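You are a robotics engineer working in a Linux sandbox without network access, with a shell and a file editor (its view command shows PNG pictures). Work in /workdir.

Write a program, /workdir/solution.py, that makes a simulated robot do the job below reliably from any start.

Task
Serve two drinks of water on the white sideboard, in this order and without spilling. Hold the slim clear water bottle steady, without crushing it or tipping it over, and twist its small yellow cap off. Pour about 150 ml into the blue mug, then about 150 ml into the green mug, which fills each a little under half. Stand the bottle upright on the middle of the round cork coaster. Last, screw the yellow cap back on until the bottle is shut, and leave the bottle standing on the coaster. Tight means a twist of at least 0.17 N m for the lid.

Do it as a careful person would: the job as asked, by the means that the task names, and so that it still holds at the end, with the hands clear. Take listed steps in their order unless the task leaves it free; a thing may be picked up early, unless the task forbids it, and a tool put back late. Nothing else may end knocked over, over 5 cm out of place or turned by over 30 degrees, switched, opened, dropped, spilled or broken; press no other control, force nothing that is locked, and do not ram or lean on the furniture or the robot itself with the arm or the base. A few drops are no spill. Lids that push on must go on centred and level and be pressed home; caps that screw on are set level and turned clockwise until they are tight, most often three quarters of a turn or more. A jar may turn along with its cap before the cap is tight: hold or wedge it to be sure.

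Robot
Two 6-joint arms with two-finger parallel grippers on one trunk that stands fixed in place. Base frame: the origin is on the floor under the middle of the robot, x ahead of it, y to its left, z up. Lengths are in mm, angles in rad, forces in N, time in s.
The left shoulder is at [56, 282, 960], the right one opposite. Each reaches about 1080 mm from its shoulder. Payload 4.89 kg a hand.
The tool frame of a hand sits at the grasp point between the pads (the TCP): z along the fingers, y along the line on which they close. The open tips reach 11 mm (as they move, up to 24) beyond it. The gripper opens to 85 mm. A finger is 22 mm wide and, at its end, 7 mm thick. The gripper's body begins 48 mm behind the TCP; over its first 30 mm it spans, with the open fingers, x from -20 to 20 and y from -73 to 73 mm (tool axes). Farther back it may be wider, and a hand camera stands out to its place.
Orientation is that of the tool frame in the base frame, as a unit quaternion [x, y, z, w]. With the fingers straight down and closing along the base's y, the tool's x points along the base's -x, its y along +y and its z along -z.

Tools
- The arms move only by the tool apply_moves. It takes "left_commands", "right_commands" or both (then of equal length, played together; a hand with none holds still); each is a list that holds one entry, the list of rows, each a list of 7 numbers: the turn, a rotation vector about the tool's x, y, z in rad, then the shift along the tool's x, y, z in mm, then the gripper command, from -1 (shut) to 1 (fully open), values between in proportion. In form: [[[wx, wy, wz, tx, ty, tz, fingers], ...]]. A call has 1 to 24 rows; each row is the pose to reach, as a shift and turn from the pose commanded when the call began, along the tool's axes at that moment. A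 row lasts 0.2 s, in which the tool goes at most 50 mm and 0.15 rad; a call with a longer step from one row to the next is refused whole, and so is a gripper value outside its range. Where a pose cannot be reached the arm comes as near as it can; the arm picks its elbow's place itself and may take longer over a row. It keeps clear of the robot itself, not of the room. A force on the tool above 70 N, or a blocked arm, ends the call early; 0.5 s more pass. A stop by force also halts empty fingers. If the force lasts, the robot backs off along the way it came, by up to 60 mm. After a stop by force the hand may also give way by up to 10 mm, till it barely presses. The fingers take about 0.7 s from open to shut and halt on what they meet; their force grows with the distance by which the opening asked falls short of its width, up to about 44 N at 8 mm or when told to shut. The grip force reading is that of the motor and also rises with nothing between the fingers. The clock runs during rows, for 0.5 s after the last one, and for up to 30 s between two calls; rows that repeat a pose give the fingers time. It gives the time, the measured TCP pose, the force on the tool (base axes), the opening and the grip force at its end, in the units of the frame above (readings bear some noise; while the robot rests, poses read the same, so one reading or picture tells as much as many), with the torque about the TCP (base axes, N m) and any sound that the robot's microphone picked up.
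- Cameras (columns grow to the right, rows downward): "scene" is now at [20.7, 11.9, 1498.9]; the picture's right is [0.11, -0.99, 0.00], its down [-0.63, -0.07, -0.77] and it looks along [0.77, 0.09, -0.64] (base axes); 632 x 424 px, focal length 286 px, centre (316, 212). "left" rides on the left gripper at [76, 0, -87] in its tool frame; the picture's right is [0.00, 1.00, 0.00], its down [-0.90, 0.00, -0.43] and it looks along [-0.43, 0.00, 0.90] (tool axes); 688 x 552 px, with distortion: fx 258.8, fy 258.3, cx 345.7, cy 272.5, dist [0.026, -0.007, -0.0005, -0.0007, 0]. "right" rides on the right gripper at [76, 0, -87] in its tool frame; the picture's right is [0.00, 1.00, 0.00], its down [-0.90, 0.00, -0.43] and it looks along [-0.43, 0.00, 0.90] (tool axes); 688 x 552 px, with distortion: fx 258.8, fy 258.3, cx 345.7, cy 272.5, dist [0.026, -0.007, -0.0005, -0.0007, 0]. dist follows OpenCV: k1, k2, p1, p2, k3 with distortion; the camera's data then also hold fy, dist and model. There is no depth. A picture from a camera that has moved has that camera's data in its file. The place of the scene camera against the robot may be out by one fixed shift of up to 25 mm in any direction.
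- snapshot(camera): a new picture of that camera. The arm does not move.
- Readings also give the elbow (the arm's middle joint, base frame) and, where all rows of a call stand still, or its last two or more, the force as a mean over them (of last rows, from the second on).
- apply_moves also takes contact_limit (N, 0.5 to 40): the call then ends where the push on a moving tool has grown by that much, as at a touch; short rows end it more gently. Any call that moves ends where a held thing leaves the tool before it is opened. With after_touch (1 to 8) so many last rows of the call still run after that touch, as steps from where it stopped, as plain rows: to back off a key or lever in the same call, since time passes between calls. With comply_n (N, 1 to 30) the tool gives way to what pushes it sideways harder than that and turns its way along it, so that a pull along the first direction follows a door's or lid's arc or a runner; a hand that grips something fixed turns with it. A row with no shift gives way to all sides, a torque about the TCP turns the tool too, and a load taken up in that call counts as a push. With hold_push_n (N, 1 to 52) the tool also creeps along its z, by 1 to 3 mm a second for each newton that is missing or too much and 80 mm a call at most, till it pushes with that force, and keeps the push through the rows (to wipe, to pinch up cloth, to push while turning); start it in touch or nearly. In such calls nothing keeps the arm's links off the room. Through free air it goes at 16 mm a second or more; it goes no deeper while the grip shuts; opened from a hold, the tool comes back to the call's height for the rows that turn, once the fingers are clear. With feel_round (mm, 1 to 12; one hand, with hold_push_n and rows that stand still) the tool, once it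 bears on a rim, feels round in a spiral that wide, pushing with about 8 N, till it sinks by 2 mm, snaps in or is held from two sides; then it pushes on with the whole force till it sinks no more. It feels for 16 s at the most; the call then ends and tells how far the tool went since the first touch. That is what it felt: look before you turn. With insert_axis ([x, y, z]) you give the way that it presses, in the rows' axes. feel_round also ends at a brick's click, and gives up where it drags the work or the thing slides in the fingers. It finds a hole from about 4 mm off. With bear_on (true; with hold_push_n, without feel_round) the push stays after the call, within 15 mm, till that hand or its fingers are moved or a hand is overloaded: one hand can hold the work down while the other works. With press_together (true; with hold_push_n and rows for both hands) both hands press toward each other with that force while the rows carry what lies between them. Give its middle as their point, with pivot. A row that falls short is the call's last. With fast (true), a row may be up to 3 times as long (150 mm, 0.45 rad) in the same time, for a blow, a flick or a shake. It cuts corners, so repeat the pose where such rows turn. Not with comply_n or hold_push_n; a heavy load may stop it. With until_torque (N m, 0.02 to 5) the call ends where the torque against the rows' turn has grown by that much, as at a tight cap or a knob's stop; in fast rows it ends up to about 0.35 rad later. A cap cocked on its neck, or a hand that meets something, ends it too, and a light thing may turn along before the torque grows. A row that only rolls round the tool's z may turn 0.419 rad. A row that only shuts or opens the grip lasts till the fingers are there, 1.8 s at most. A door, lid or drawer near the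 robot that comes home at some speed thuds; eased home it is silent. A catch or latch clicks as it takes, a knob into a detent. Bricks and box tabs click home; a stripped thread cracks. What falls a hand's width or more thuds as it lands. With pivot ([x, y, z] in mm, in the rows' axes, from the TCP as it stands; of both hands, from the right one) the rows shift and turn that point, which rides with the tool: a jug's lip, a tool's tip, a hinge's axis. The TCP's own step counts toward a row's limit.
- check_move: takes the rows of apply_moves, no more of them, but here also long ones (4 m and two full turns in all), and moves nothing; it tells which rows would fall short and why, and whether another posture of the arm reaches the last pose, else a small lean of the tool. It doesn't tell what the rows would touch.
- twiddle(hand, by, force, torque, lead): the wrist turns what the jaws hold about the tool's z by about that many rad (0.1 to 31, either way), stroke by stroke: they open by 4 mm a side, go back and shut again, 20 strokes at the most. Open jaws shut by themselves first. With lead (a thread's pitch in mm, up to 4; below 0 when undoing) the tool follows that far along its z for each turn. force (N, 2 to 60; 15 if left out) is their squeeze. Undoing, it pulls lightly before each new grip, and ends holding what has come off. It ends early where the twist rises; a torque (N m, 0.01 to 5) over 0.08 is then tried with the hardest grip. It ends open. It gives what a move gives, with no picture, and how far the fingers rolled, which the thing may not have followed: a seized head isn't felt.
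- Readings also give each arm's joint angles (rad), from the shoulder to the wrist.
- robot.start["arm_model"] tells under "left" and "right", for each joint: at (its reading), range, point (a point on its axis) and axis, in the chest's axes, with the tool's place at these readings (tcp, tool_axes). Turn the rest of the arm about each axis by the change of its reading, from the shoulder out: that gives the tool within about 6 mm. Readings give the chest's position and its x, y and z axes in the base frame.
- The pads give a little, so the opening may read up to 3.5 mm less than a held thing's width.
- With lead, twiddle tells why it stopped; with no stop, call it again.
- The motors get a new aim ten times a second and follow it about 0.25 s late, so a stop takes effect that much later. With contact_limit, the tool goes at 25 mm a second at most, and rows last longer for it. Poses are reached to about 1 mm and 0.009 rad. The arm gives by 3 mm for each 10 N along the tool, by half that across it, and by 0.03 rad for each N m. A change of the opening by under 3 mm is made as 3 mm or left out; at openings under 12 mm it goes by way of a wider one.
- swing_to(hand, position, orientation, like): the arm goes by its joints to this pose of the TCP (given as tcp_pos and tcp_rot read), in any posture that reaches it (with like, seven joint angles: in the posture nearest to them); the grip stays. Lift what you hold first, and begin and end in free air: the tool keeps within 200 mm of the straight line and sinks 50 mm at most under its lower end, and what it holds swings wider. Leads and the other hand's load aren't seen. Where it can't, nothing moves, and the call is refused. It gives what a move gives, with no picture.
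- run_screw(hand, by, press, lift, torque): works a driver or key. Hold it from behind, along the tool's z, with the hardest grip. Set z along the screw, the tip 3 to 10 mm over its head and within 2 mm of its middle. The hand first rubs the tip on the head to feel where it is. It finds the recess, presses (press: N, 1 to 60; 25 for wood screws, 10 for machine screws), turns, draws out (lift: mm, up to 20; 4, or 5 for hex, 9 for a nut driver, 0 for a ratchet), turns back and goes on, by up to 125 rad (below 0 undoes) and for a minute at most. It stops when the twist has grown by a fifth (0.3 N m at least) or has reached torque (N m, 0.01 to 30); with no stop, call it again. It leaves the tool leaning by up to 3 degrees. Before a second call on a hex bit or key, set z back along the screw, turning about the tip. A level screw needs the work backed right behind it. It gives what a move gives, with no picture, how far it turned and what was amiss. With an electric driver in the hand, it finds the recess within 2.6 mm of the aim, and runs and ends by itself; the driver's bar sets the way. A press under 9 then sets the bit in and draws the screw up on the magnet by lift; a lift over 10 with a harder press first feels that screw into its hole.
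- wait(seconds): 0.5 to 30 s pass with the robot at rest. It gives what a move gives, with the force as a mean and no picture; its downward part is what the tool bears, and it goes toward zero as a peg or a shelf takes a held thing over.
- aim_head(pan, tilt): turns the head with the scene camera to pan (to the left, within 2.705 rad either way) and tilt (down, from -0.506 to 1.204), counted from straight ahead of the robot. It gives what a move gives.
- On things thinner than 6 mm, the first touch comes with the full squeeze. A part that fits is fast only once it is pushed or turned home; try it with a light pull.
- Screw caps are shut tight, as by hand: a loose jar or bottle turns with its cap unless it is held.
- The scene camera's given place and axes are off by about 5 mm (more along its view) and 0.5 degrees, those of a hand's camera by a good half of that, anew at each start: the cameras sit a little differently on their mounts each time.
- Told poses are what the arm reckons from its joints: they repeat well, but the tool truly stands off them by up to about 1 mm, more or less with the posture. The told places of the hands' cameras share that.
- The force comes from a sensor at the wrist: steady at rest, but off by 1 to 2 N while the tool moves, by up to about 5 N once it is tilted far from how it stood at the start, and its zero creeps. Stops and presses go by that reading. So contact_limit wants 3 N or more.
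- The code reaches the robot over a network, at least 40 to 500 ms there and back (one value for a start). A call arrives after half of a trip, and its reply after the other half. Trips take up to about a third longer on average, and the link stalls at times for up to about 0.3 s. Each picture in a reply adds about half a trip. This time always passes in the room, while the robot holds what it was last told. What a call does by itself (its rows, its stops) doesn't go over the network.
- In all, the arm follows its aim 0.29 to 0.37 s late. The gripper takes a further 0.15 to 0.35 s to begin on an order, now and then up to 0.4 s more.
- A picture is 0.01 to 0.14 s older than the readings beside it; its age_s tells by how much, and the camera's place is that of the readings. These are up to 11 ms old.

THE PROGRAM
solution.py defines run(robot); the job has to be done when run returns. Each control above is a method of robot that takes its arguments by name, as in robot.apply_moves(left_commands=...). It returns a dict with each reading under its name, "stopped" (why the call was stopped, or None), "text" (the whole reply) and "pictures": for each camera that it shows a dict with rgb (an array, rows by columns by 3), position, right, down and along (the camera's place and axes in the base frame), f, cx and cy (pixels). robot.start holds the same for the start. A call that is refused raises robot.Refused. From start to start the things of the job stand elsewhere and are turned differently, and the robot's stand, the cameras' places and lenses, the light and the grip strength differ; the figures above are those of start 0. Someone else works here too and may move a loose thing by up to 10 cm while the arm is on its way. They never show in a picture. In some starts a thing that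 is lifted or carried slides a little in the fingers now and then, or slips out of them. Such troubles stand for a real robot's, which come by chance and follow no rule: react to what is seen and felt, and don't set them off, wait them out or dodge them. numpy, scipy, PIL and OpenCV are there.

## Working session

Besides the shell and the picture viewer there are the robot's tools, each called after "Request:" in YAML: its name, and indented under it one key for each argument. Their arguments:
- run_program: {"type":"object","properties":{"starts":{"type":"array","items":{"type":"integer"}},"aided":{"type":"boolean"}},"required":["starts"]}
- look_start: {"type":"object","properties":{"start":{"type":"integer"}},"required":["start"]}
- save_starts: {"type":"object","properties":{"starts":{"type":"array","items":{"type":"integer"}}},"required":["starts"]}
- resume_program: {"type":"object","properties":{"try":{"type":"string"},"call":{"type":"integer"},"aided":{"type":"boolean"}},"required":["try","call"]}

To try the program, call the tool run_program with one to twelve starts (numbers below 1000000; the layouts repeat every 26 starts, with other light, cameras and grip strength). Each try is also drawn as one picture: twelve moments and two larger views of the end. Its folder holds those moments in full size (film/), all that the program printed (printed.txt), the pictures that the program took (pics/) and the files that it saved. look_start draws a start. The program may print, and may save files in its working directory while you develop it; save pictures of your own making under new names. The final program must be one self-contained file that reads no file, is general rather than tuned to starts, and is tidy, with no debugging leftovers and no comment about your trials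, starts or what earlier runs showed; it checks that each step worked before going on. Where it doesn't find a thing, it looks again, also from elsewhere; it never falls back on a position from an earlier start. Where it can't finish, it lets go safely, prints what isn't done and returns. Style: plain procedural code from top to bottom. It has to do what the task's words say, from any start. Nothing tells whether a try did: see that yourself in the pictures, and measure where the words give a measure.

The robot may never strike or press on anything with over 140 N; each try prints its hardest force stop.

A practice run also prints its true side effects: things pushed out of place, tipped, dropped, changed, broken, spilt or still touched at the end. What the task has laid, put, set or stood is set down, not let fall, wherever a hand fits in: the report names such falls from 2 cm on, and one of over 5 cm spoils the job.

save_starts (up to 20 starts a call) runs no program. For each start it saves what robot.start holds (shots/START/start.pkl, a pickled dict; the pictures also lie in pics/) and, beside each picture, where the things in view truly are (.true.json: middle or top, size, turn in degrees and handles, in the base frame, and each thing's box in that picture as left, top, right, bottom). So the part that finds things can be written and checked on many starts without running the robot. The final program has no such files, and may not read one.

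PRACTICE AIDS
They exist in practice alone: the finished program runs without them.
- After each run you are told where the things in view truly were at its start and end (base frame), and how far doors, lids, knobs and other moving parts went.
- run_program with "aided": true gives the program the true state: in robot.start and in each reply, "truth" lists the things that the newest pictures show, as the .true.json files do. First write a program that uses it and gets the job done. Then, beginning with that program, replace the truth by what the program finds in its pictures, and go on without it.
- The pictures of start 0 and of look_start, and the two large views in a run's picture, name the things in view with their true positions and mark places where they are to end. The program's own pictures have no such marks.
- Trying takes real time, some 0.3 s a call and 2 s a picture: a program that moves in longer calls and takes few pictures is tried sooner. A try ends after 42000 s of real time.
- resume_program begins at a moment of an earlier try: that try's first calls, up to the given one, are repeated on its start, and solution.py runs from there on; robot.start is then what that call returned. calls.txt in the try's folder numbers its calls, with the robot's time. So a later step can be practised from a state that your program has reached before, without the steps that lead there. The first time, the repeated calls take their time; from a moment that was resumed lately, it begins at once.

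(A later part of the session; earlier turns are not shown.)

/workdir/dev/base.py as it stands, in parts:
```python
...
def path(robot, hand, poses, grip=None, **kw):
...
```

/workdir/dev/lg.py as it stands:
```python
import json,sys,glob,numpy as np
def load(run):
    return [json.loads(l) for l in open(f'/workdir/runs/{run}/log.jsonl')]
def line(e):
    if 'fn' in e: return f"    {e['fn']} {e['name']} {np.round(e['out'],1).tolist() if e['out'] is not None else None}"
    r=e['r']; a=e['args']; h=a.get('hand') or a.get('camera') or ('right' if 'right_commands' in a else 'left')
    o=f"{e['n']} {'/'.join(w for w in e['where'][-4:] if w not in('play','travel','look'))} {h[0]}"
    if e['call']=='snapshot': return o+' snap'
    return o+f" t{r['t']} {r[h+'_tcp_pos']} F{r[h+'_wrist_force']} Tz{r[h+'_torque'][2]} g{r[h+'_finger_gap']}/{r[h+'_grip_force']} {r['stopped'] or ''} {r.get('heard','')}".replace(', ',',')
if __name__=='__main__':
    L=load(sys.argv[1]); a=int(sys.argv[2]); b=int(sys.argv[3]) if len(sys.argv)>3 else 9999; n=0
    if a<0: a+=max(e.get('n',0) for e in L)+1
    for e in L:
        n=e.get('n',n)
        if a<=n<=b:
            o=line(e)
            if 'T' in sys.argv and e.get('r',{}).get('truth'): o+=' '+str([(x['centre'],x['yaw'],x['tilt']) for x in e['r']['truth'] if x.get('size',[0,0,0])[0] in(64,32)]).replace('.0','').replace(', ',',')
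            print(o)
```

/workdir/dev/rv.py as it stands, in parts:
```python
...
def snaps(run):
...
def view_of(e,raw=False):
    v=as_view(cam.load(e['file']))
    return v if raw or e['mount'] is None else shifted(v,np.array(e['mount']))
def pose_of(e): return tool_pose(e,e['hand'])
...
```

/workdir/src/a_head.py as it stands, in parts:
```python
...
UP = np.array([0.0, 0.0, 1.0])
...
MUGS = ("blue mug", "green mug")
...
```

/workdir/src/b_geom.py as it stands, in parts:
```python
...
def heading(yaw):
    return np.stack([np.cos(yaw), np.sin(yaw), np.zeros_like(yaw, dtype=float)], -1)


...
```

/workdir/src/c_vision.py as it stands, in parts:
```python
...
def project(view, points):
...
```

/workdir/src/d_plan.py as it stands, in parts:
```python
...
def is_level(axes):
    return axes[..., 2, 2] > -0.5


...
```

View /tmp/m.png

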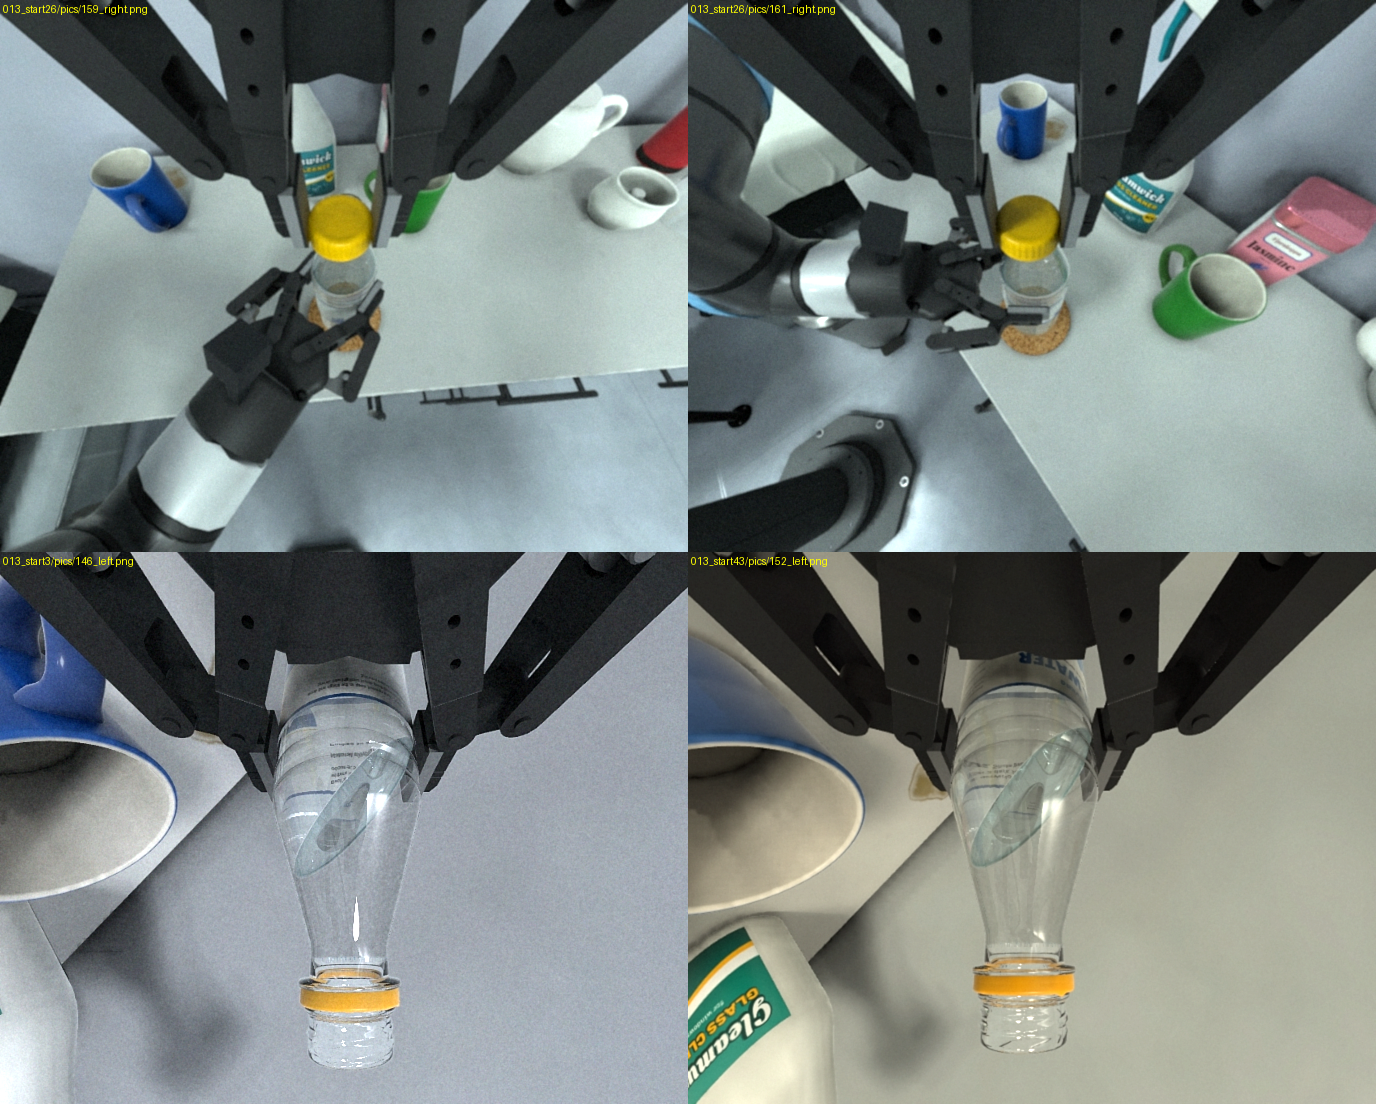

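```bash
cd /workdir && cat > dev/x2.py <<'E'
exec(open('/workdir/dev/rv.py').read())
import re
for run in sorted(os.listdir('runs')):
    if not os.path.exists(f'runs/{run}/log.jsonl'): continue
    L=load(run); last={}
    for e in L:
        for x in e.get('r',{}).get('truth') or []:
            k=x.get('name'); c=np.array(x.get('centre',x.get('top',[0,0,0])))
            if k in last and np.linalg.norm(c-last[k])>3 and not ('bottle' in k or 'cap' in k): print(run,e['n'],e['where'],k,last[k],c)
            last[k]=c
print(last.keys())
S=snaps('013_start3'); print(S[-3]['r'].get('truth'))
E
python3 dev/x2.py
```

```text
011_start0 1 ['survey', 'travel', 'play'] mug [912. 233. 869.] [ 925. -143.  869.]
011_start0 2 ['survey', 'travel', 'play'] mug [ 925. -143.  869.] [912. 233. 869.]
011_start0 2 ['survey', 'travel', 'play'] mug [912. 233. 869.] [ 925. -143.  869.]
011_start0 3 ['survey', 'travel', 'play'] mug [ 925. -143.  869.] [912. 233. 869.]
011_start0 3 ['survey', 'travel', 'play'] mug [912. 233. 869.] [ 925. -143.  869.]
011_start0 4 ['survey', 'travel', 'play'] mug [ 925. -143.  869.] [912. 233. 869.]
011_start0 4 ['survey', 'travel', 'play'] mug [912. 233. 869.] [ 925. -143.  869.]
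011_start0 5 ['survey', 'look'] mug [ 925. -143.  869.] [912. 233. 869.]
011_start0 5 ['survey', 'look'] mug [912. 233. 869.] [ 925. -143.  869.]
011_start0 6 ['survey', 'look'] mug [ 925. -143.  869.] [912. 233. 869.]
011_start0 6 ['survey', 'look'] mug [912. 233. 869.] [ 925. -143.  869.]
011_start0 7 ['survey', 'travel', 'play'] mug [ 925. -143.  869.] [912. 233. 869.]
011_start0 7 ['survey', 'travel', 'play'] mug [912. 233. 869.] [ 925. -143.  869.]
011_start0 8 ['survey', 'travel', 'play'] mug [ 925. -143.  869.] [912. 233. 869.]
011_start0 8 ['survey', 'travel', 'play'] mug [912. 233. 869.] [ 925. -143.  869.]
011_start0 9 ['survey', 'look'] mug [ 925. -143.  869.] [912. 233. 869.]
011_start0 9 ['survey', 'look'] mug [912. 233. 869.] [ 925. -143.  869.]
011_start0 10 ['survey', 'look'] mug [ 925. -143.  869.] [912. 233. 869.]
011_start0 10 ['survey', 'look'] mug [912. 233. 869.] [ 925. -143.  869.]
011_start0 11 ['open_bottle', 'take_bottle', 'reach_round_bottle', 'rest', 'hop', 'travel', 'play'] mug [ 925. -143.  869.] [912. 233. 869.]
011_start0 11 ['open_bottle', 'take_bottle', 'reach_round_bottle', 'rest', 'hop', 'travel', 'play'] mug [912. 233. 869.] [ 925. -143.  869.]
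011_start0 12 ['open_bottle', 'take_bottle', 'reach_round_bottle', 'rest'] mug [ 925. -143.  869.] [912. 233. 869.]
011_start0 12 ['open_bottle', 'take_bottle', 'reach_round_bottle', 'rest'] mug [912. 233. 869.] [ 925. -143.  869.]
011_start0 13 ['open_bottle', 'take_bottle', 'reach_round_bottle', 'hop', 'travel', 'play'] mug [ 925. -143.  869.] [912. 233. 869.]
011_start0 13 ['open_bottle', 'take_bottle', 'reach_round_bottle', 'hop', 'travel', 'play'] mug [912. 233. 869.] [ 925. -143.  869.]
011_start0 14 ['open_bottle', 'take_bottle', 'reach_round_bottle', 'look_again', 'look'] mug [ 925. -143.  869.] [912. 233. 869.]
011_start0 14 ['open_bottle', 'take_bottle', 'reach_round_bottle', 'look_again', 'look'] mug [912. 233. 869.] [ 925. -143.  869.]
011_start0 15 ['open_bottle', 'take_bottle', 'reach_round_bottle', 'look_again', 'look'] mug [ 925. -143.  869.] [912. 233. 869.]
011_start0 15 ['open_bottle', 'take_bottle', 'reach_round_bottle', 'look_again', 'look'] mug [912. 233. 869.] [ 925. -143.  869.]
011_start0 16 ['open_bottle', 'take_bottle', 'reach_round_bottle', 'travel', 'play'] mug [ 925. -143.  869.] [912. 233. 869.]
011_start0 16 ['open_bottle', 'take_bottle', 'reach_round_bottle', 'travel', 'play'] mug [912. 233. 869.] [ 925. -143.  869.]
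011_start0 17 ['open_bottle', 'take_bottle', 'reach_round_bottle', 'centre_on_bottle', 'look'] mug [ 925. -143.  869.] [912. 233. 869.]
011_start0 17 ['open_bottle', 'take_bottle', 'reach_round_bottle', 'centre_on_bottle', 'look'] mug [912. 233. 869.] [ 925. -143.  869.]
011_start0 18 ['open_bottle', 'take_bottle', 'reach_round_bottle', 'centre_on_bottle', 'travel', 'play'] mug [ 925. -143.  869.] [912. 233. 869.]
011_start0 18 ['open_bottle', 'take_bottle', 'reach_round_bottle', 'centre_on_bottle', 'travel', 'play'] mug [912. 233. 869.] [ 925. -143.  869.]
011_start0 18 ['open_bottle', 'take_bottle', 'reach_round_bottle', 'centre_on_bottle', 'travel', 'play'] lid [ 723.   71. 1032.] [1077. -161.  929.]
011_start0 19 ['open_bottle', 'take_bottle', 'reach_round_bottle', 'centre_on_bottle', 'look'] mug [ 925. -143.  869.] [912. 233. 869.]
011_start0 19 ['open_bottle', 'take_bottle', 'reach_round_bottle', 'centre_on_bottle', 'look'] mug [912. 233. 869.] [ 925. -143.  869.]
011_start0 19 ['open_bottle', 'take_bottle', 'reach_round_bottle', 'centre_on_bottle', 'look'] lid [1077. -161.  929.] [ 723.   71. 1032.]
011_start0 19 ['open_bottle', 'take_bottle', 'reach_round_bottle', 'centre_on_bottle', 'look'] lid [ 723.   71. 1032.] [1077. -161.  929.]
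011_start0 20 ['open_bottle', 'take_bottle', 'reach_round_bottle', 'centre_on_bottle', 'travel', 'play'] mug [ 925. -143.  869.] [912. 233. 869.]
011_start0 20 ['open_bottle', 'take_bottle', 'reach_round_bottle', 'centre_on_bottle', 'travel', 'play'] mug [912. 233. 869.] [ 925. -143.  869.]
011_start0 20 ['open_bottle', 'take_bottle', 'reach_round_bottle', 'centre_on_bottle', 'travel', 'play'] lid [1077. -161.  929.] [ 723.   71. 1032.]
011_start0 20 ['open_bottle', 'take_bottle', 'reach_round_bottle', 'centre_on_bottle', 'travel', 'play'] lid [ 723.   71. 1032.] [1077. -161.  929.]
011_start0 21 ['open_bottle', 'take_bottle', 'load_on', 'play'] mug [ 925. -143.  869.] [912. 233. 869.]
011_start0 21 ['open_bottle', 'take_bottle', 'load_on', 'play'] mug [912. 233. 869.] [ 925. -143.  869.]
011_start0 21 ['open_bottle', 'take_bottle', 'load_on', 'play'] lid [1077. -161.  929.] [ 723.   71. 1032.]
011_start0 21 ['open_bottle', 'take_bottle', 'load_on', 'play'] lid [ 723.   71. 1032.] [1077. -161.  929.]
011_start0 22 ['open_bottle', 'take_bottle', 'load_on'] mug [ 925. -143.  869.] [912. 233. 869.]
011_start0 22 ['open_bottle', 'take_bottle', 'load_on'] mug [912. 233. 869.] [ 925. -143.  869.]
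011_start0 22 ['open_bottle', 'take_bottle', 'load_on'] lid [1077. -161.  929.] [ 723.   71. 1032.]
011_start0 22 ['open_bottle', 'take_bottle', 'load_on'] lid [ 723.   71. 1032.] [1077. -161.  929.]
011_start0 23 ['open_bottle', 'take_bottle', 'load_on', 'play'] mug [ 925. -143.  869.] [912. 233. 869.]
011_start0 23 ['open_bottle', 'take_bottle', 'load_on', 'play'] mug [912. 233. 869.] [ 925. -143.  869.]
011_start0 23 ['open_bottle', 'take_bottle', 'load_on', 'play'] lid [1077. -161.  929.] [ 723.   71. 1032.]
011_start0 23 ['open_bottle', 'take_bottle', 'load_on', 'play'] lid [ 723.   71. 1032.] [1077. -161.  929.]
011_start0 24 ['open_bottle', 'take_bottle', 'load_on'] mug [ 925. -143.  869.] [912. 233. 869.]
011_start0 24 ['open_bottle', 'take_bottle', 'load_on'] mug [912. 233. 869.] [ 925. -143.  869.]
011_start0 24 ['open_bottle', 'take_bottle', 'load_on'] lid [1077. -161.  929.] [ 723.   71. 1032.]
011_start0 24 ['open_bottle', 'take_bottle', 'load_on'] lid [ 723.   71. 1032.] [1077. -161.  929.]
011_start0 25 ['open_bottle', 'take_bottle', 'load_on', 'play'] mug [ 925. -143.  869.] [912. 233. 869.]
011_start0 25 ['open_bottle', 'take_bottle', 'load_on', 'play'] mug [912. 233. 869.] [ 925. -143.  869.]
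011_start0 25 ['open_bottle', 'take_bottle', 'load_on', 'play'] lid [1077. -161.  929.] [ 723.   71. 1032.]
011_start0 25 ['open_bottle', 'take_bottle', 'load_on', 'play'] lid [ 723.   71. 1032.] [1077. -161.  929.]
011_start0 26 ['open_bottle', 'take_bottle', 'load_on'] mug [ 925. -143.  869.] [912. 233. 869.]
011_start0 26 ['open_bottle', 'take_bottle', 'load_on'] mug [912. 233. 869.] [ 925. -143.  869.]
011_start0 26 ['open_bottle', 'take_bottle', 'load_on'] lid [1077. -161.  929.] [ 723.   71. 1032.]
011_start0 26 ['open_bottle', 'take_bottle', 'load_on'] lid [ 723.   71. 1032.] [1077. -161.  929.]
011_start0 27 ['open_bottle', 'take_bottle', 'load_on', 'play'] mug [ 925. -143.  869.] [912. 233. 869.]
011_start0 27 ['open_bottle', 'take_bottle', 'load_on', 'play'] mug [912. 233. 869.] [ 925. -143.  869.]
011_start0 27 ['open_bottle', 'take_bottle', 'load_on', 'play'] lid [1077. -161.  929.] [ 723.   71. 1032.]
011_start0 27 ['open_bottle', 'take_bottle', 'load_on', 'play'] lid [ 723.   71. 1032.] [1077. -161.  929.]
011_start0 28 ['open_bottle', 'take_bottle', 'load_on'] mug [ 925. -143.  869.] [912. 233. 869.]
011_start0 28 ['open_bottle', 'take_bottle', 'load_on'] mug [912. 233. 869.] [ 925. -143.  869.]
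011_start0 28 ['open_bottle', 'take_bottle', 'load_on'] lid [1077. -161.  929.] [ 723.   71. 1032.]
011_start0 28 ['open_bottle', 'take_bottle', 'load_on'] lid [ 723.   71. 1032.] [1077. -161.  929.]
011_start0 29 ['open_bottle', 'take_bottle', 'load_on', 'play'] mug [ 925. -143.  869.] [912. 233. 869.]
011_start0 29 ['open_bottle', 'take_bottle', 'load_on', 'play'] mug [912. 233. 869.] [ 925. -143.  869.]
011_start0 29 ['open_bottle', 'take_bottle', 'load_on', 'play'] lid [1077. -161.  929.] [ 723.   71. 1032.]
011_start0 29 ['open_bottle', 'take_bottle', 'load_on', 'play'] lid [ 723.   71. 1032.] [1077. -161.  929.]
011_start0 30 ['open_bottle', 'take_bottle', 'load_on'] mug [ 925. -143.  869.] [912. 233. 869.]
011_start0 30 ['open_bottle', 'take_bottle', 'load_on'] mug [912. 233. 869.] [ 925. -143.  869.]
011_start0 30 ['open_bottle', 'take_bottle', 'load_on'] lid [1077. -161.  929.] [ 723.   71. 1032.]
011_start0 30 ['open_bottle', 'take_bottle', 'load_on'] lid [ 723.   71. 1032.] [1077. -161.  929.]
011_start0 31 ['open_bottle', 'take_bottle', 'load_on', 'play'] mug [ 925. -143.  869.] [912. 233. 869.]
011_start0 31 ['open_bottle', 'take_bottle', 'load_on', 'play'] mug [912. 233. 869.] [ 925. -143.  869.]
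011_start0 31 ['open_bottle', 'take_bottle', 'load_on', 'play'] lid [1077. -161.  929.] [ 723.   71. 1032.]
011_start0 31 ['open_bottle', 'take_bottle', 'load_on', 'play'] lid [ 723.   71. 1032.] [1077. -161.  929.]
011_start0 32 ['open_bottle', 'take_bottle', 'load_on'] mug [ 925. -143.  869.] [912. 233. 869.]
011_start0 32 ['open_bottle', 'take_bottle', 'load_on'] mug [912. 233. 869.] [ 925. -143.  869.]
011_start0 32 ['open_bottle', 'take_bottle', 'load_on'] lid [1077. -161.  929.] [ 723.   71. 1032.]
011_start0 32 ['open_bottle', 'take_bottle', 'load_on'] lid [ 723.   71. 1032.] [1077. -161.  929.]
011_start0 33 ['open_bottle', 'take_bottle', 'grip_bottle', 'set_fingers', 'play'] mug [ 925. -143.  869.] [912. 233. 869.]
011_start0 33 ['open_bottle', 'take_bottle', 'grip_bottle', 'set_fingers', 'play'] mug [912. 233. 869.] [ 925. -143.  869.]
011_start0 33 ['open_bottle', 'take_bottle', 'grip_bottle', 'set_fingers', 'play'] lid [1077. -161.  929.] [ 723.   71. 1032.]
011_start0 33 ['open_bottle', 'take_bottle', 'grip_bottle', 'set_fingers', 'play'] lid [ 723.   71. 1032.] [1077. -161.  929.]
011_start0 34 ['open_bottle', 'take_bottle', 'grip_bottle', 'set_fingers', 'play'] mug [ 925. -143.  869.] [912. 233. 869.]
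011_start0 34 ['open_bottle', 'take_bottle', 'grip_bottle', 'set_fingers', 'play'] mug [912. 233. 869.] [ 925. -143.  869.]
011_start0 34 ['open_bottle', 'take_bottle', 'grip_bottle', 'set_fingers', 'play'] lid [1077. -161.  929.] [ 723.   71. 1032.]
011_start0 34 ['open_bottle', 'take_bottle', 'grip_bottle', 'set_fingers', 'play'] lid [ 723.   71. 1032.] [1077. -161.  929.]
011_start0 35 ['open_bottle', 'take_bottle', 'grip_bottle', 'measure_hold', 'look'] mug [ 925. -143.  869.] [912. 233. 869.]
011_start0 35 ['open_bottle', 'take_bottle', 'grip_bottle', 'measure_hold', 'look'] mug [912. 233. 869.] [ 925. -143.  869.]
011_start0 35 ['open_bottle', 'take_bottle', 'grip_bottle', 'measure_hold', 'look'] lid [1077. -161.  929.] [ 723.   71. 1032.]
011_start0 35 ['open_bottle', 'take_bottle', 'grip_bottle', 'measure_hold', 'look'] lid [ 723.   71. 1032.] [1077. -161.  929.]
011_start0 36 ['open_bottle', 'take_bottle', 'travel', 'play'] mug [ 925. -143.  869.] [912. 233. 869.]
011_start0 36 ['open_bottle', 'take_bottle', 'travel', 'play'] mug [912. 233. 869.] [ 925. -143.  869.]
011_start0 36 ['open_bottle', 'take_bottle', 'travel', 'play'] lid [1077. -161.  929.] [ 725.   72. 1045.]
011_start0 36 ['open_bottle', 'take_bottle', 'travel', 'play'] lid [ 725.   72. 1045.] [1077. -161.  929.]
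011_start0 37 ['open_bottle', 'take_bottle', 'load_on', 'play'] mug [ 925. -143.  869.] [912. 233. 869.]
011_start0 37 ['open_bottle', 'take_bottle', 'load_on', 'play'] mug [912. 233. 869.] [ 925. -143.  869.]
011_start0 37 ['open_bottle', 'take_bottle', 'load_on', 'play'] lid [1077. -161.  929.] [ 725.   72. 1045.]
011_start0 37 ['open_bottle', 'take_bottle', 'load_on', 'play'] lid [ 725.   72. 1045.] [1077. -161.  929.]
011_start0 38 ['open_bottle', 'take_bottle', 'load_on'] mug [ 925. -143.  869.] [912. 233. 869.]
011_start0 38 ['open_bottle', 'take_bottle', 'load_on'] mug [912. 233. 869.] [ 925. -143.  869.]
011_start0 38 ['open_bottle', 'take_bottle', 'load_on'] lid [1077. -161.  929.] [ 725.   72. 1045.]
011_start0 38 ['open_bottle', 'take_bottle', 'load_on'] lid [ 725.   72. 1045.] [1077. -161.  929.]
011_start0 39 ['open_bottle', 'take_bottle', 'load_on', 'play'] mug [ 925. -143.  869.] [912. 233. 869.]
011_start0 39 ['open_bottle', 'take_bottle', 'load_on', 'play'] mug [912. 233. 869.] [ 925. -143.  869.]
011_start0 39 ['open_bottle', 'take_bottle', 'load_on', 'play'] lid [1077. -161.  929.] [ 724.   72. 1045.]
011_start0 39 ['open_bottle', 'take_bottle', 'load_on', 'play'] lid [ 724.   72. 1045.] [1077. -161.  929.]
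011_start0 40 ['open_bottle', 'take_bottle', 'load_on'] mug [ 925. -143.  869.] [912. 233. 869.]
011_start0 40 ['open_bottle', 'take_bottle', 'load_on'] mug [912. 233. 869.] [ 925. -143.  869.]
011_start0 40 ['open_bottle', 'take_bottle', 'load_on'] lid [1077. -161.  929.] [ 724.   72. 1045.]
011_start0 40 ['open_bottle', 'take_bottle', 'load_on'] lid [ 724.   72. 1045.] [1077. -161.  929.]
011_start0 41 ['open_bottle', 'take_bottle', 'load_on', 'play'] mug [ 925. -143.  869.] [912. 233. 869.]
011_start0 41 ['open_bottle', 'take_bottle', 'load_on', 'play'] mug [912. 233. 869.] [ 925. -143.  869.]
011_start0 41 ['open_bottle', 'take_bottle', 'load_on', 'play'] lid [1077. -161.  929.] [ 724.   72. 1045.]
011_start0 41 ['open_bottle', 'take_bottle', 'load_on', 'play'] lid [ 724.   72. 1045.] [1077. -161.  929.]
011_start0 42 ['open_bottle', 'take_bottle', 'load_on'] mug [ 925. -143.  869.] [912. 233. 869.]
011_start0 42 ['open_bottle', 'take_bottle', 'load_on'] mug [912. 233. 869.] [ 925. -143.  869.]
011_start0 42 ['open_bottle', 'take_bottle', 'load_on'] lid [1077. -161.  929.] [ 725.   72. 1045.]
011_start0 42 ['open_bottle', 'take_bottle', 'load_on'] lid [ 725.   72. 1045.] [1077. -161.  929.]
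011_start0 43 ['open_bottle', 'take_bottle', 'load_on', 'play'] mug [ 925. -143.  869.] [912. 233. 869.]
011_start0 43 ['open_bottle', 'take_bottle', 'load_on', 'play'] mug [912. 233. 869.] [ 925. -143.  869.]
011_start0 43 ['open_bottle', 'take_bottle', 'load_on', 'play'] lid [1077. -161.  929.] [ 725.   71. 1045.]
011_start0 43 ['open_bottle', 'take_bottle', 'load_on', 'play'] lid [ 725.   71. 1045.] [1077. -161.  929.]
011_start0 44 ['open_bottle', 'take_bottle', 'load_on'] mug [ 925. -143.  869.] [912. 233. 869.]
011_start0 44 ['open_bottle', 'take_bottle', 'load_on'] mug [912. 233. 869.] [ 925. -143.  869.]
011_start0 44 ['open_bottle', 'take_bottle', 'load_on'] lid [1077. -161.  929.] [ 725.   71. 1045.]
011_start0 44 ['open_bottle', 'take_bottle', 'load_on'] lid [ 725.   71. 1045.] [1077. -161.  929.]
< truncated lines 142-3111 >
... [990.  14. 931.]
013_start43 94 ['pour', 'aim_at_mug', 'look_again', 'look'] mug [790. 140. 871.] [803. 301. 871.]
013_start43 94 ['pour', 'aim_at_mug', 'look_again', 'look'] mug [803. 301. 871.] [790. 140. 871.]
013_start43 94 ['pour', 'aim_at_mug', 'look_again', 'look'] lid [990.  14. 931.] [ 588. -268. 1222.]
013_start43 94 ['pour', 'aim_at_mug', 'look_again', 'look'] lid [ 588. -268. 1222.] [990.  14. 931.]
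013_start43 95 ['pour', 'aim_at_mug', 'look_again', 'look'] mug [790. 140. 871.] [803. 301. 871.]
013_start43 95 ['pour', 'aim_at_mug', 'look_again', 'look'] mug [803. 301. 871.] [790. 140. 871.]
013_start43 95 ['pour', 'aim_at_mug', 'look_again', 'look'] lid [990.  14. 931.] [ 588. -268. 1222.]
013_start43 95 ['pour', 'aim_at_mug', 'look_again', 'look'] lid [ 588. -268. 1222.] [990.  14. 931.]
013_start43 96 ['pour', 'aim_at_mug', 'travel', 'play'] mug [790. 140. 871.] [803. 301. 871.]
013_start43 96 ['pour', 'aim_at_mug', 'travel', 'play'] mug [803. 301. 871.] [790. 140. 871.]
013_start43 96 ['pour', 'aim_at_mug', 'travel', 'play'] lid [990.  14. 931.] [ 588. -268. 1222.]
013_start43 96 ['pour', 'aim_at_mug', 'travel', 'play'] lid [ 588. -268. 1222.] [990.  14. 931.]
013_start43 97 ['pour', 'aim_at_mug', 'measure_hold', 'look'] mug [790. 140. 871.] [803. 301. 871.]
013_start43 97 ['pour', 'aim_at_mug', 'measure_hold', 'look'] mug [803. 301. 871.] [790. 140. 871.]
013_start43 97 ['pour', 'aim_at_mug', 'measure_hold', 'look'] lid [990.  14. 931.] [ 588. -268. 1222.]
013_start43 97 ['pour', 'aim_at_mug', 'measure_hold', 'look'] lid [ 588. -268. 1222.] [990.  14. 931.]
013_start43 98 ['pour', 'aim_at_mug', 'travel', 'play'] mug [790. 140. 871.] [803. 301. 871.]
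013_start43 98 ['pour', 'aim_at_mug', 'travel', 'play'] mug [803. 301. 871.] [790. 140. 871.]
013_start43 98 ['pour', 'aim_at_mug', 'travel', 'play'] lid [990.  14. 931.] [ 588. -268. 1222.]
013_start43 98 ['pour', 'aim_at_mug', 'travel', 'play'] lid [ 588. -268. 1222.] [990.  14. 931.]
013_start43 99 ['pour', 'aim_at_mug', 'look_again', 'look'] mug [790. 140. 871.] [803. 301. 871.]
013_start43 99 ['pour', 'aim_at_mug', 'look_again', 'look'] mug [803. 301. 871.] [790. 140. 871.]
013_start43 99 ['pour', 'aim_at_mug', 'look_again', 'look'] lid [990.  14. 931.] [ 588. -268. 1222.]
013_start43 99 ['pour', 'aim_at_mug', 'look_again', 'look'] lid [ 588. -268. 1222.] [990.  14. 931.]
013_start43 100 ['pour', 'aim_at_mug', 'look_again', 'look'] mug [790. 140. 871.] [803. 301. 871.]
013_start43 100 ['pour', 'aim_at_mug', 'look_again', 'look'] mug [803. 301. 871.] [790. 140. 871.]
013_start43 100 ['pour', 'aim_at_mug', 'look_again', 'look'] lid [990.  14. 931.] [ 588. -268. 1222.]
013_start43 100 ['pour', 'aim_at_mug', 'look_again', 'look'] lid [ 588. -268. 1222.] [990.  14. 931.]
013_start43 101 ['pour', 'aim_at_mug', 'measure_hold', 'look'] mug [790. 140. 871.] [803. 301. 871.]
013_start43 101 ['pour', 'aim_at_mug', 'measure_hold', 'look'] mug [803. 301. 871.] [790. 140. 871.]
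013_start43 101 ['pour', 'aim_at_mug', 'measure_hold', 'look'] lid [990.  14. 931.] [ 588. -268. 1222.]
013_start43 101 ['pour', 'aim_at_mug', 'measure_hold', 'look'] lid [ 588. -268. 1222.] [990.  14. 931.]
013_start43 102 ['pour', 'aim_at_mug', 'travel', 'play'] mug [790. 140. 871.] [803. 301. 871.]
013_start43 102 ['pour', 'aim_at_mug', 'travel', 'play'] mug [803. 301. 871.] [790. 140. 871.]
013_start43 102 ['pour', 'aim_at_mug', 'travel', 'play'] lid [990.  14. 931.] [ 588. -268. 1222.]
013_start43 102 ['pour', 'aim_at_mug', 'travel', 'play'] lid [ 588. -268. 1222.] [990.  14. 931.]
013_start43 103 ['pour', 'aim_at_mug', 'look_again', 'look'] mug [790. 140. 871.] [803. 301. 871.]
013_start43 103 ['pour', 'aim_at_mug', 'look_again', 'look'] mug [803. 301. 871.] [790. 140. 871.]
013_start43 103 ['pour', 'aim_at_mug', 'look_again', 'look'] lid [990.  14. 931.] [ 588. -268. 1222.]
013_start43 103 ['pour', 'aim_at_mug', 'look_again', 'look'] lid [ 588. -268. 1222.] [990.  14. 931.]
013_start43 104 ['pour', 'aim_at_mug', 'look_again', 'look'] mug [790. 140. 871.] [803. 301. 871.]
013_start43 104 ['pour', 'aim_at_mug', 'look_again', 'look'] mug [803. 301. 871.] [790. 140. 871.]
013_start43 104 ['pour', 'aim_at_mug', 'look_again', 'look'] lid [990.  14. 931.] [ 588. -268. 1222.]
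013_start43 104 ['pour', 'aim_at_mug', 'look_again', 'look'] lid [ 588. -268. 1222.] [990.  14. 931.]
013_start43 105 ['pour', 'aim_at_mug', 'travel', 'play'] mug [790. 140. 871.] [803. 301. 871.]
013_start43 105 ['pour', 'aim_at_mug', 'travel', 'play'] mug [803. 301. 871.] [790. 140. 871.]
013_start43 105 ['pour', 'aim_at_mug', 'travel', 'play'] lid [990.  14. 931.] [ 588. -268. 1222.]
013_start43 105 ['pour', 'aim_at_mug', 'travel', 'play'] lid [ 588. -268. 1222.] [990.  14. 931.]
013_start43 106 ['pour', 'aim_at_mug', 'measure_hold', 'look'] mug [790. 140. 871.] [803. 301. 871.]
013_start43 106 ['pour', 'aim_at_mug', 'measure_hold', 'look'] mug [803. 301. 871.] [790. 140. 871.]
013_start43 106 ['pour', 'aim_at_mug', 'measure_hold', 'look'] lid [990.  14. 931.] [ 588. -268. 1222.]
013_start43 106 ['pour', 'aim_at_mug', 'measure_hold', 'look'] lid [ 588. -268. 1222.] [990.  14. 931.]
013_start43 107 ['pour', 'aim_at_mug', 'travel', 'play'] mug [790. 140. 871.] [803. 301. 871.]
013_start43 107 ['pour', 'aim_at_mug', 'travel', 'play'] mug [803. 301. 871.] [790. 140. 871.]
013_start43 107 ['pour', 'aim_at_mug', 'travel', 'play'] lid [990.  14. 931.] [ 588. -268. 1222.]
013_start43 107 ['pour', 'aim_at_mug', 'travel', 'play'] lid [ 588. -268. 1222.] [990.  14. 931.]
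013_start43 108 ['pour', 'aim_at_mug', 'look_again', 'look'] mug [790. 140. 871.] [803. 301. 871.]
013_start43 108 ['pour', 'aim_at_mug', 'look_again', 'look'] mug [803. 301. 871.] [790. 140. 871.]
013_start43 108 ['pour', 'aim_at_mug', 'look_again', 'look'] lid [990.  14. 931.] [ 588. -268. 1222.]
013_start43 108 ['pour', 'aim_at_mug', 'look_again', 'look'] lid [ 588. -268. 1222.] [990.  14. 931.]
013_start43 109 ['pour', 'aim_at_mug', 'look_again', 'look'] mug [790. 140. 871.] [803. 301. 871.]
013_start43 109 ['pour', 'aim_at_mug', 'look_again', 'look'] mug [803. 301. 871.] [790. 140. 871.]
013_start43 109 ['pour', 'aim_at_mug', 'look_again', 'look'] lid [990.  14. 931.] [ 588. -268. 1222.]
013_start43 109 ['pour', 'aim_at_mug', 'look_again', 'look'] lid [ 588. -268. 1222.] [990.  14. 931.]
013_start43 110 ['pour', 'aim_at_mug', 'measure_hold', 'look'] mug [790. 140. 871.] [803. 301. 871.]
013_start43 110 ['pour', 'aim_at_mug', 'measure_hold', 'look'] mug [803. 301. 871.] [790. 140. 871.]
013_start43 110 ['pour', 'aim_at_mug', 'measure_hold', 'look'] lid [990.  14. 931.] [ 588. -268. 1222.]
013_start43 110 ['pour', 'aim_at_mug', 'measure_hold', 'look'] lid [ 588. -268. 1222.] [990.  14. 931.]
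013_start43 111 ['pour', 'aim_at_mug', 'travel', 'play'] mug [790. 140. 871.] [803. 301. 871.]
013_start43 111 ['pour', 'aim_at_mug', 'travel', 'play'] mug [803. 301. 871.] [790. 140. 871.]
013_start43 111 ['pour', 'aim_at_mug', 'travel', 'play'] lid [990.  14. 931.] [ 588. -268. 1222.]
013_start43 111 ['pour', 'aim_at_mug', 'travel', 'play'] lid [ 588. -268. 1222.] [990.  14. 931.]
013_start43 112 ['pour', 'aim_at_mug', 'look_again', 'look'] mug [790. 140. 871.] [803. 301. 871.]
013_start43 112 ['pour', 'aim_at_mug', 'look_again', 'look'] mug [803. 301. 871.] [790. 140. 871.]
013_start43 112 ['pour', 'aim_at_mug', 'look_again', 'look'] lid [990.  14. 931.] [ 588. -268. 1222.]
013_start43 112 ['pour', 'aim_at_mug', 'look_again', 'look'] lid [ 588. -268. 1222.] [990.  14. 931.]
013_start43 113 ['pour', 'aim_at_mug', 'look_again', 'look'] mug [790. 140. 871.] [803. 301. 871.]
013_start43 113 ['pour', 'aim_at_mug', 'look_again', 'look'] mug [803. 301. 871.] [790. 140. 871.]
013_start43 113 ['pour', 'aim_at_mug', 'look_again', 'look'] lid [990.  14. 931.] [ 588. -268. 1222.]
013_start43 113 ['pour', 'aim_at_mug', 'look_again', 'look'] lid [ 588. -268. 1222.] [990.  14. 931.]
013_start43 114 ['pour', 'aim_at_mug', 'travel', 'play'] mug [790. 140. 871.] [803. 301. 871.]
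013_start43 114 ['pour', 'aim_at_mug', 'travel', 'play'] mug [803. 301. 871.] [790. 140. 871.]
013_start43 114 ['pour', 'aim_at_mug', 'travel', 'play'] lid [990.  14. 931.] [ 588. -268. 1222.]
013_start43 114 ['pour', 'aim_at_mug', 'travel', 'play'] lid [ 588. -268. 1222.] [990.  14. 931.]
013_start43 115 ['pour', 'aim_at_mug', 'measure_hold', 'look'] mug [790. 140. 871.] [803. 301. 871.]
013_start43 115 ['pour', 'aim_at_mug', 'measure_hold', 'look'] mug [803. 301. 871.] [790. 140. 871.]
013_start43 115 ['pour', 'aim_at_mug', 'measure_hold', 'look'] lid [990.  14. 931.] [ 588. -268. 1222.]
013_start43 115 ['pour', 'aim_at_mug', 'measure_hold', 'look'] lid [ 588. -268. 1222.] [990.  14. 931.]
013_start43 116 ['pour', 'aim_at_mug', 'travel', 'play'] mug [790. 140. 871.] [803. 301. 871.]
013_start43 116 ['pour', 'aim_at_mug', 'travel', 'play'] mug [803. 301. 871.] [790. 140. 871.]
013_start43 116 ['pour', 'aim_at_mug', 'travel', 'play'] lid [990.  14. 931.] [ 588. -268. 1222.]
013_start43 116 ['pour', 'aim_at_mug', 'travel', 'play'] lid [ 588. -268. 1222.] [990.  14. 931.]
013_start43 117 ['pour', 'aim_at_mug', 'look_again', 'look'] mug [790. 140. 871.] [803. 301. 871.]
013_start43 117 ['pour', 'aim_at_mug', 'look_again', 'look'] mug [803. 301. 871.] [790. 140. 871.]
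013_start43 117 ['pour', 'aim_at_mug', 'look_again', 'look'] lid [990.  14. 931.] [ 588. -268. 1222.]
013_start43 117 ['pour', 'aim_at_mug', 'look_again', 'look'] lid [ 588. -268. 1222.] [990.  14. 931.]
013_start43 118 ['pour', 'aim_at_mug', 'look_again', 'look'] mug [790. 140. 871.] [803. 301. 871.]
013_start43 118 ['pour', 'aim_at_mug', 'look_again', 'look'] mug [803. 301. 871.] [790. 140. 871.]
013_start43 118 ['pour', 'aim_at_mug', 'look_again', 'look'] lid [990.  14. 931.] [ 588. -268. 1222.]
013_start43 118 ['pour', 'aim_at_mug', 'look_again', 'look'] lid [ 588. -268. 1222.] [990.  14. 931.]
013_start43 119 ['pour', 'aim_at_mug', 'measure_hold', 'look'] mug [790. 140. 871.] [803. 301. 871.]
013_start43 119 ['pour', 'aim_at_mug', 'measure_hold', 'look'] mug [803. 301. 871.] [790. 140. 871.]
013_start43 119 ['pour', 'aim_at_mug', 'measure_hold', 'look'] lid [990.  14. 931.] [ 588. -268. 1222.]
013_start43 119 ['pour', 'aim_at_mug', 'measure_hold', 'look'] lid [ 588. -268. 1222.] [990.  14. 931.]
013_start43 120 ['pour', 'aim_at_mug', 'travel', 'play'] mug [790. 140. 871.] [803. 301. 871.]
013_start43 120 ['pour', 'aim_at_mug', 'travel', 'play'] mug [803. 301. 871.] [790. 140. 871.]
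013_start43 120 ['pour', 'aim_at_mug', 'travel', 'play'] lid [990.  14. 931.] [ 588. -268. 1222.]
013_start43 120 ['pour', 'aim_at_mug', 'travel', 'play'] lid [ 588. -268. 1222.] [990.  14. 931.]
013_start43 121 ['pour', 'aim_at_mug', 'look_again', 'look'] mug [790. 140. 871.] [803. 301. 871.]
013_start43 121 ['pour', 'aim_at_mug', 'look_again', 'look'] mug [803. 301. 871.] [790. 140. 871.]
013_start43 121 ['pour', 'aim_at_mug', 'look_again', 'look'] lid [990.  14. 931.] [ 588. -268. 1222.]
013_start43 121 ['pour', 'aim_at_mug', 'look_again', 'look'] lid [ 588. -268. 1222.] [990.  14. 931.]
013_start43 122 ['pour', 'aim_at_mug', 'look_again', 'look'] mug [790. 140. 871.] [803. 301. 871.]
013_start43 122 ['pour', 'aim_at_mug', 'look_again', 'look'] mug [803. 301. 871.] [790. 140. 871.]
013_start43 122 ['pour', 'aim_at_mug', 'look_again', 'look'] lid [990.  14. 931.] [ 588. -268. 1222.]
013_start43 122 ['pour', 'aim_at_mug', 'look_again', 'look'] lid [ 588. -268. 1222.] [990.  14. 931.]
013_start43 123 ['pour', 'aim_at_mug', 'travel', 'play'] mug [790. 140. 871.] [803. 301. 871.]
013_start43 123 ['pour', 'aim_at_mug', 'travel', 'play'] mug [803. 301. 871.] [790. 140. 871.]
013_start43 123 ['pour', 'aim_at_mug', 'travel', 'play'] lid [990.  14. 931.] [ 588. -268. 1222.]
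013_start43 123 ['pour', 'aim_at_mug', 'travel', 'play'] lid [ 588. -268. 1222.] [990.  14. 931.]
013_start43 124 ['pour', 'aim_at_mug', 'measure_hold', 'look'] mug [790. 140. 871.] [803. 301. 871.]
013_start43 124 ['pour', 'aim_at_mug', 'measure_hold', 'look'] mug [803. 301. 871.] [790. 140. 871.]
013_start43 124 ['pour', 'aim_at_mug', 'measure_hold', 'look'] lid [990.  14. 931.] [ 588. -268. 1222.]
013_start43 124 ['pour', 'aim_at_mug', 'measure_hold', 'look'] lid [ 588. -268. 1222.] [990.  14. 931.]
013_start43 125 ['pour', 'aim_at_mug', 'travel', 'play'] mug [790. 140. 871.] [803. 301. 871.]
013_start43 125 ['pour', 'aim_at_mug', 'travel', 'play'] mug [803. 301. 871.] [790. 140. 871.]
013_start43 125 ['pour', 'aim_at_mug', 'travel', 'play'] lid [990.  14. 931.] [ 588. -268. 1222.]
013_start43 125 ['pour', 'aim_at_mug', 'travel', 'play'] lid [ 588. -268. 1222.] [990.  14. 931.]
013_start43 126 ['pour', 'aim_at_mug', 'look_again', 'look'] mug [790. 140. 871.] [803. 301. 871.]
013_start43 126 ['pour', 'aim_at_mug', 'look_again', 'look'] mug [803. 301. 871.] [790. 140. 871.]
013_start43 126 ['pour', 'aim_at_mug', 'look_again', 'look'] lid [990.  14. 931.] [ 588. -268. 1222.]
013_start43 126 ['pour', 'aim_at_mug', 'look_again', 'look'] lid [ 588. -268. 1222.] [990.  14. 931.]
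013_start43 127 ['pour', 'aim_at_mug', 'look_again', 'look'] mug [790. 140. 871.] [803. 301. 871.]
013_start43 127 ['pour', 'aim_at_mug', 'look_again', 'look'] mug [803. 301. 871.] [790. 140. 871.]
013_start43 127 ['pour', 'aim_at_mug', 'look_again', 'look'] lid [990.  14. 931.] [ 588. -268. 1222.]
013_start43 127 ['pour', 'aim_at_mug', 'look_again', 'look'] lid [ 588. -268. 1222.] [990.  14. 931.]
dict_keys(['still water bottle', 'mug', 'coaster', 'lid', 'spray bottle trigger', 'spray bottle', 'teapot lid', 'sugar bowl lid', 'sugar bowl', 'water jug', 'teapot', 'tea tin', 'top sideboard drawer'])
[{'name': 'still water bottle', 'centre': [940.0, 192.0, 960.0], 'size': [64.0, 64.0, 213.0], 'yaw': -12.0, 'tilt': 46, 'foot_top_z': [859.0, 1061.0]}, {'name': 'mug', 'centre': [900.0, 113.0, 860.0], 'size': [116.0, 78.0, 95.0], 'yaw': 110.0, 'tilt': 0, 'foot_top_z': [812.0, 907.0], 'handles': [[881.0, 163.0, 868.0]]}, {'name': 'mug', 'centre': [781.0, -152.0, 860.0], 'size': [116.0, 78.0, 95.0], 'yaw': -69.0, 'tilt': 0, 'foot_top_z': [812.0, 907.0], 'handles': [[801.0, -203.0, 868.0]]}, {'name': 'coaster', 'centre': [670.0, -291.0, 815.0], 'size': [100.0, 100.0, 6.0], 'yaw': -107.0, 'tilt': 0, 'foot_top_z': [812.0, 818.0]}, {'name': 'lid', 'centre': [589.0, -268.0, 1222.0], 'size': [32.0, 32.0, 13.0], 'yaw': 139.0, 'tilt': 26, 'foot_top_z': [1206.0, 1237.0]}, {'name': 'spray bottle', 'centre': [946.0, -63.0, 947.0], 'size': [111.0, 58.0, 270.0], 'yaw': -95.0, 'tilt': 0, 'foot_top_z': [812.0, 1082.0]}, {'name': 'lid', 'centre': [946.0, -174.0, 920.0], 'size': [82.0, 82.0, 18.0], 'yaw': -90.0, 'tilt': 0, 'foot_top_z': [911.0, 929.0]}, {'name': 'tea tin', 'centre': [946.0, -174.0, 869.0], 'size': [74.0, 74.0, 113.0], 'yaw': -90.0, 'tilt': 0, 'foot_top_z': [812.0, 925.0]}]
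```

```bash
cd /workdir && cat > dev/moved.py <<'E'
import sys,os; sys.path.insert(0,'/workdir/dev')
from lg import *
for run in sorted(os.listdir('/workdir/runs')):
    if not os.path.exists(f'/workdir/runs/{run}/log.jsonl') or run<sys.argv[1]: continue
    L=load(run); seen={}
    for e in L:
        for x in e.get('r',{}).get('truth') or []:
            k=x['name']
            if k not in('mug','coaster','still water bottle') or (k[0]=='s' and e['job']['water'] is not None): continue
            c=np.array(x['centre'][:2]); s=seen.setdefault(k,[])
            if all(np.linalg.norm(c-o)>6 for o in s):
                s.append(c)
                if len(s)>1+(k=='mug'): print(run,e['n'],e['where'][:3],k,c,s[:2])
E
python3 dev/moved.py 0 | head -20
cat > dev/x3.py <<'E'
exec(open('/workdir/dev/rv.py').read())
out=[]
for run in sorted(os.listdir('runs')):
    if not os.path.exists(f'runs/{run}/log.jsonl'): continue
    done=set()
    for e in snaps(run):
        if e['now'] is None or 'pour' not in e['where']: continue
        p,A=pose_of(e)
        if is_level(A) and A[2,0]<0.8:
            feet=[np.r_[x['centre'][:2],x['foot_top_z'][0]]-19*heading(np.radians(x['yaw'])) for x in e['r']['truth'] if x['name']=='mug']
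            name=min(MUGS,key=lambda n:np.linalg.norm((p+A[:,0]*100-e['job']['places'][n])[:2]))
            if name in done: continue
            done.add(name)
            g=np.array(e['job']['places'][name]); t=min(feet,key=lambda f:np.linalg.norm(f-g))
            out.append((run,name,view_of(e),g,t,e['file'])); print(run,name,g-t,e['file'][-12:])
pickle.dump(out,open('dev/rims.pkl','wb'))
E
python3 dev/x3.py | head -30
```

```text
012_start0 blue mug [-3.1  0.2  5.1] 107_left.png
012_start12 blue mug [-2.5  0.6 -1.8] 105_left.png
012_start17 blue mug [0.2 4.2 2.6] 111_left.png
013_start26 blue mug [2.6 5.  0.2] 105_left.png
013_start26 green mug [1.4 3.8 0.2] 131_left.png
013_start3 blue mug [2.2 5.2 0.2] 106_left.png
013_start38 blue mug [ 0.8  2.6 -0.7] 108_left.png
013_start43 blue mug [ 0.8  6.5 -0.5] 112_left.png
```

```bash
cd /workdir && cat > dev/x4.py <<'E'
exec(open('/workdir/dev/rv.py').read())
R=pickle.load(open('dev/rims.pkl','rb'))
for run,name,v,g,t,f in R:
    o=[(e['where'][0][:3],np.round(np.array(e['out'])-t,1)[:2].tolist()) for e in load(run) if e.get('fn')=='find' and e['name']==[name] and e['out'] is not None]
    print(run,name,str(o[1:6]).replace(' ',''))
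ims=[]
for run,name,v,g,t,f in R[2:]:
    im=np.array(Image.open(f).convert('RGB'))
    for px in project(v,t+39*heading(np.arange(0,6.28,0.1))+UP*95): cv2.circle(im,(int(px[0]),int(px[1])),1,(255,0,0),-1)
    ims.append(cv2.resize(im,None,fx=.7,fy=.7,interpolation=cv2.INTER_AREA))
Image.fromarray(np.vstack([np.hstack(ims[:3]),np.hstack(ims[3:6])])).save('/tmp/m.png')
E
python3 dev/x4.py | head -30
```

```text
012_start0 blue mug [('sur',[-2.0,-1.2]),('ope',[-4.7,0.3]),('pou',[-6.5,-1.5]),('pou',[-3.1,0.2]),('pou',[-3.4,0.3])]
012_start12 blue mug [('sur',[-0.7,-1.6]),('ope',[-3.1,0.2]),('pou',[-2.5,0.8]),('pou',[-2.5,0.6])]
012_start17 blue mug [('sur',[-0.8,0.5]),('ope',[-2.0,1.1]),('pou',[0.6,2.7]),('pou',[0.2,4.2]),('pou',[0.4,4.2])]
013_start26 blue mug [('sur',[-0.1,0.4]),('ope',[-1.4,3.9]),('pou',[-4.1,-0.5]),('pou',[2.6,5.0]),('pou',[2.3,4.9])]
013_start26 green mug [('sur',[0.7,1.6]),('ope',[0.2,3.5]),('pou',[1.1,1.7]),('pou',[2.7,2.8]),('pou',[2.7,3.0])]
013_start3 blue mug [('sur',[-0.0,2.3]),('ope',[1.5,5.1]),('pou',[-0.4,1.7]),('pou',[2.2,5.2]),('pou',[2.3,5.1])]
013_start38 blue mug [('sur',[-1.8,1.6]),('ope',[2.0,2.7]),('pou',[0.9,2.7]),('pou',[0.8,2.6]),('pou',[1.0,2.5])]
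013_start43 blue mug [('sur',[-0.9,1.1]),('ope',[-3.5,0.3]),('pou',[1.0,5.6]),('pou',[0.8,6.5]),('pou',[0.8,6.3])]
```

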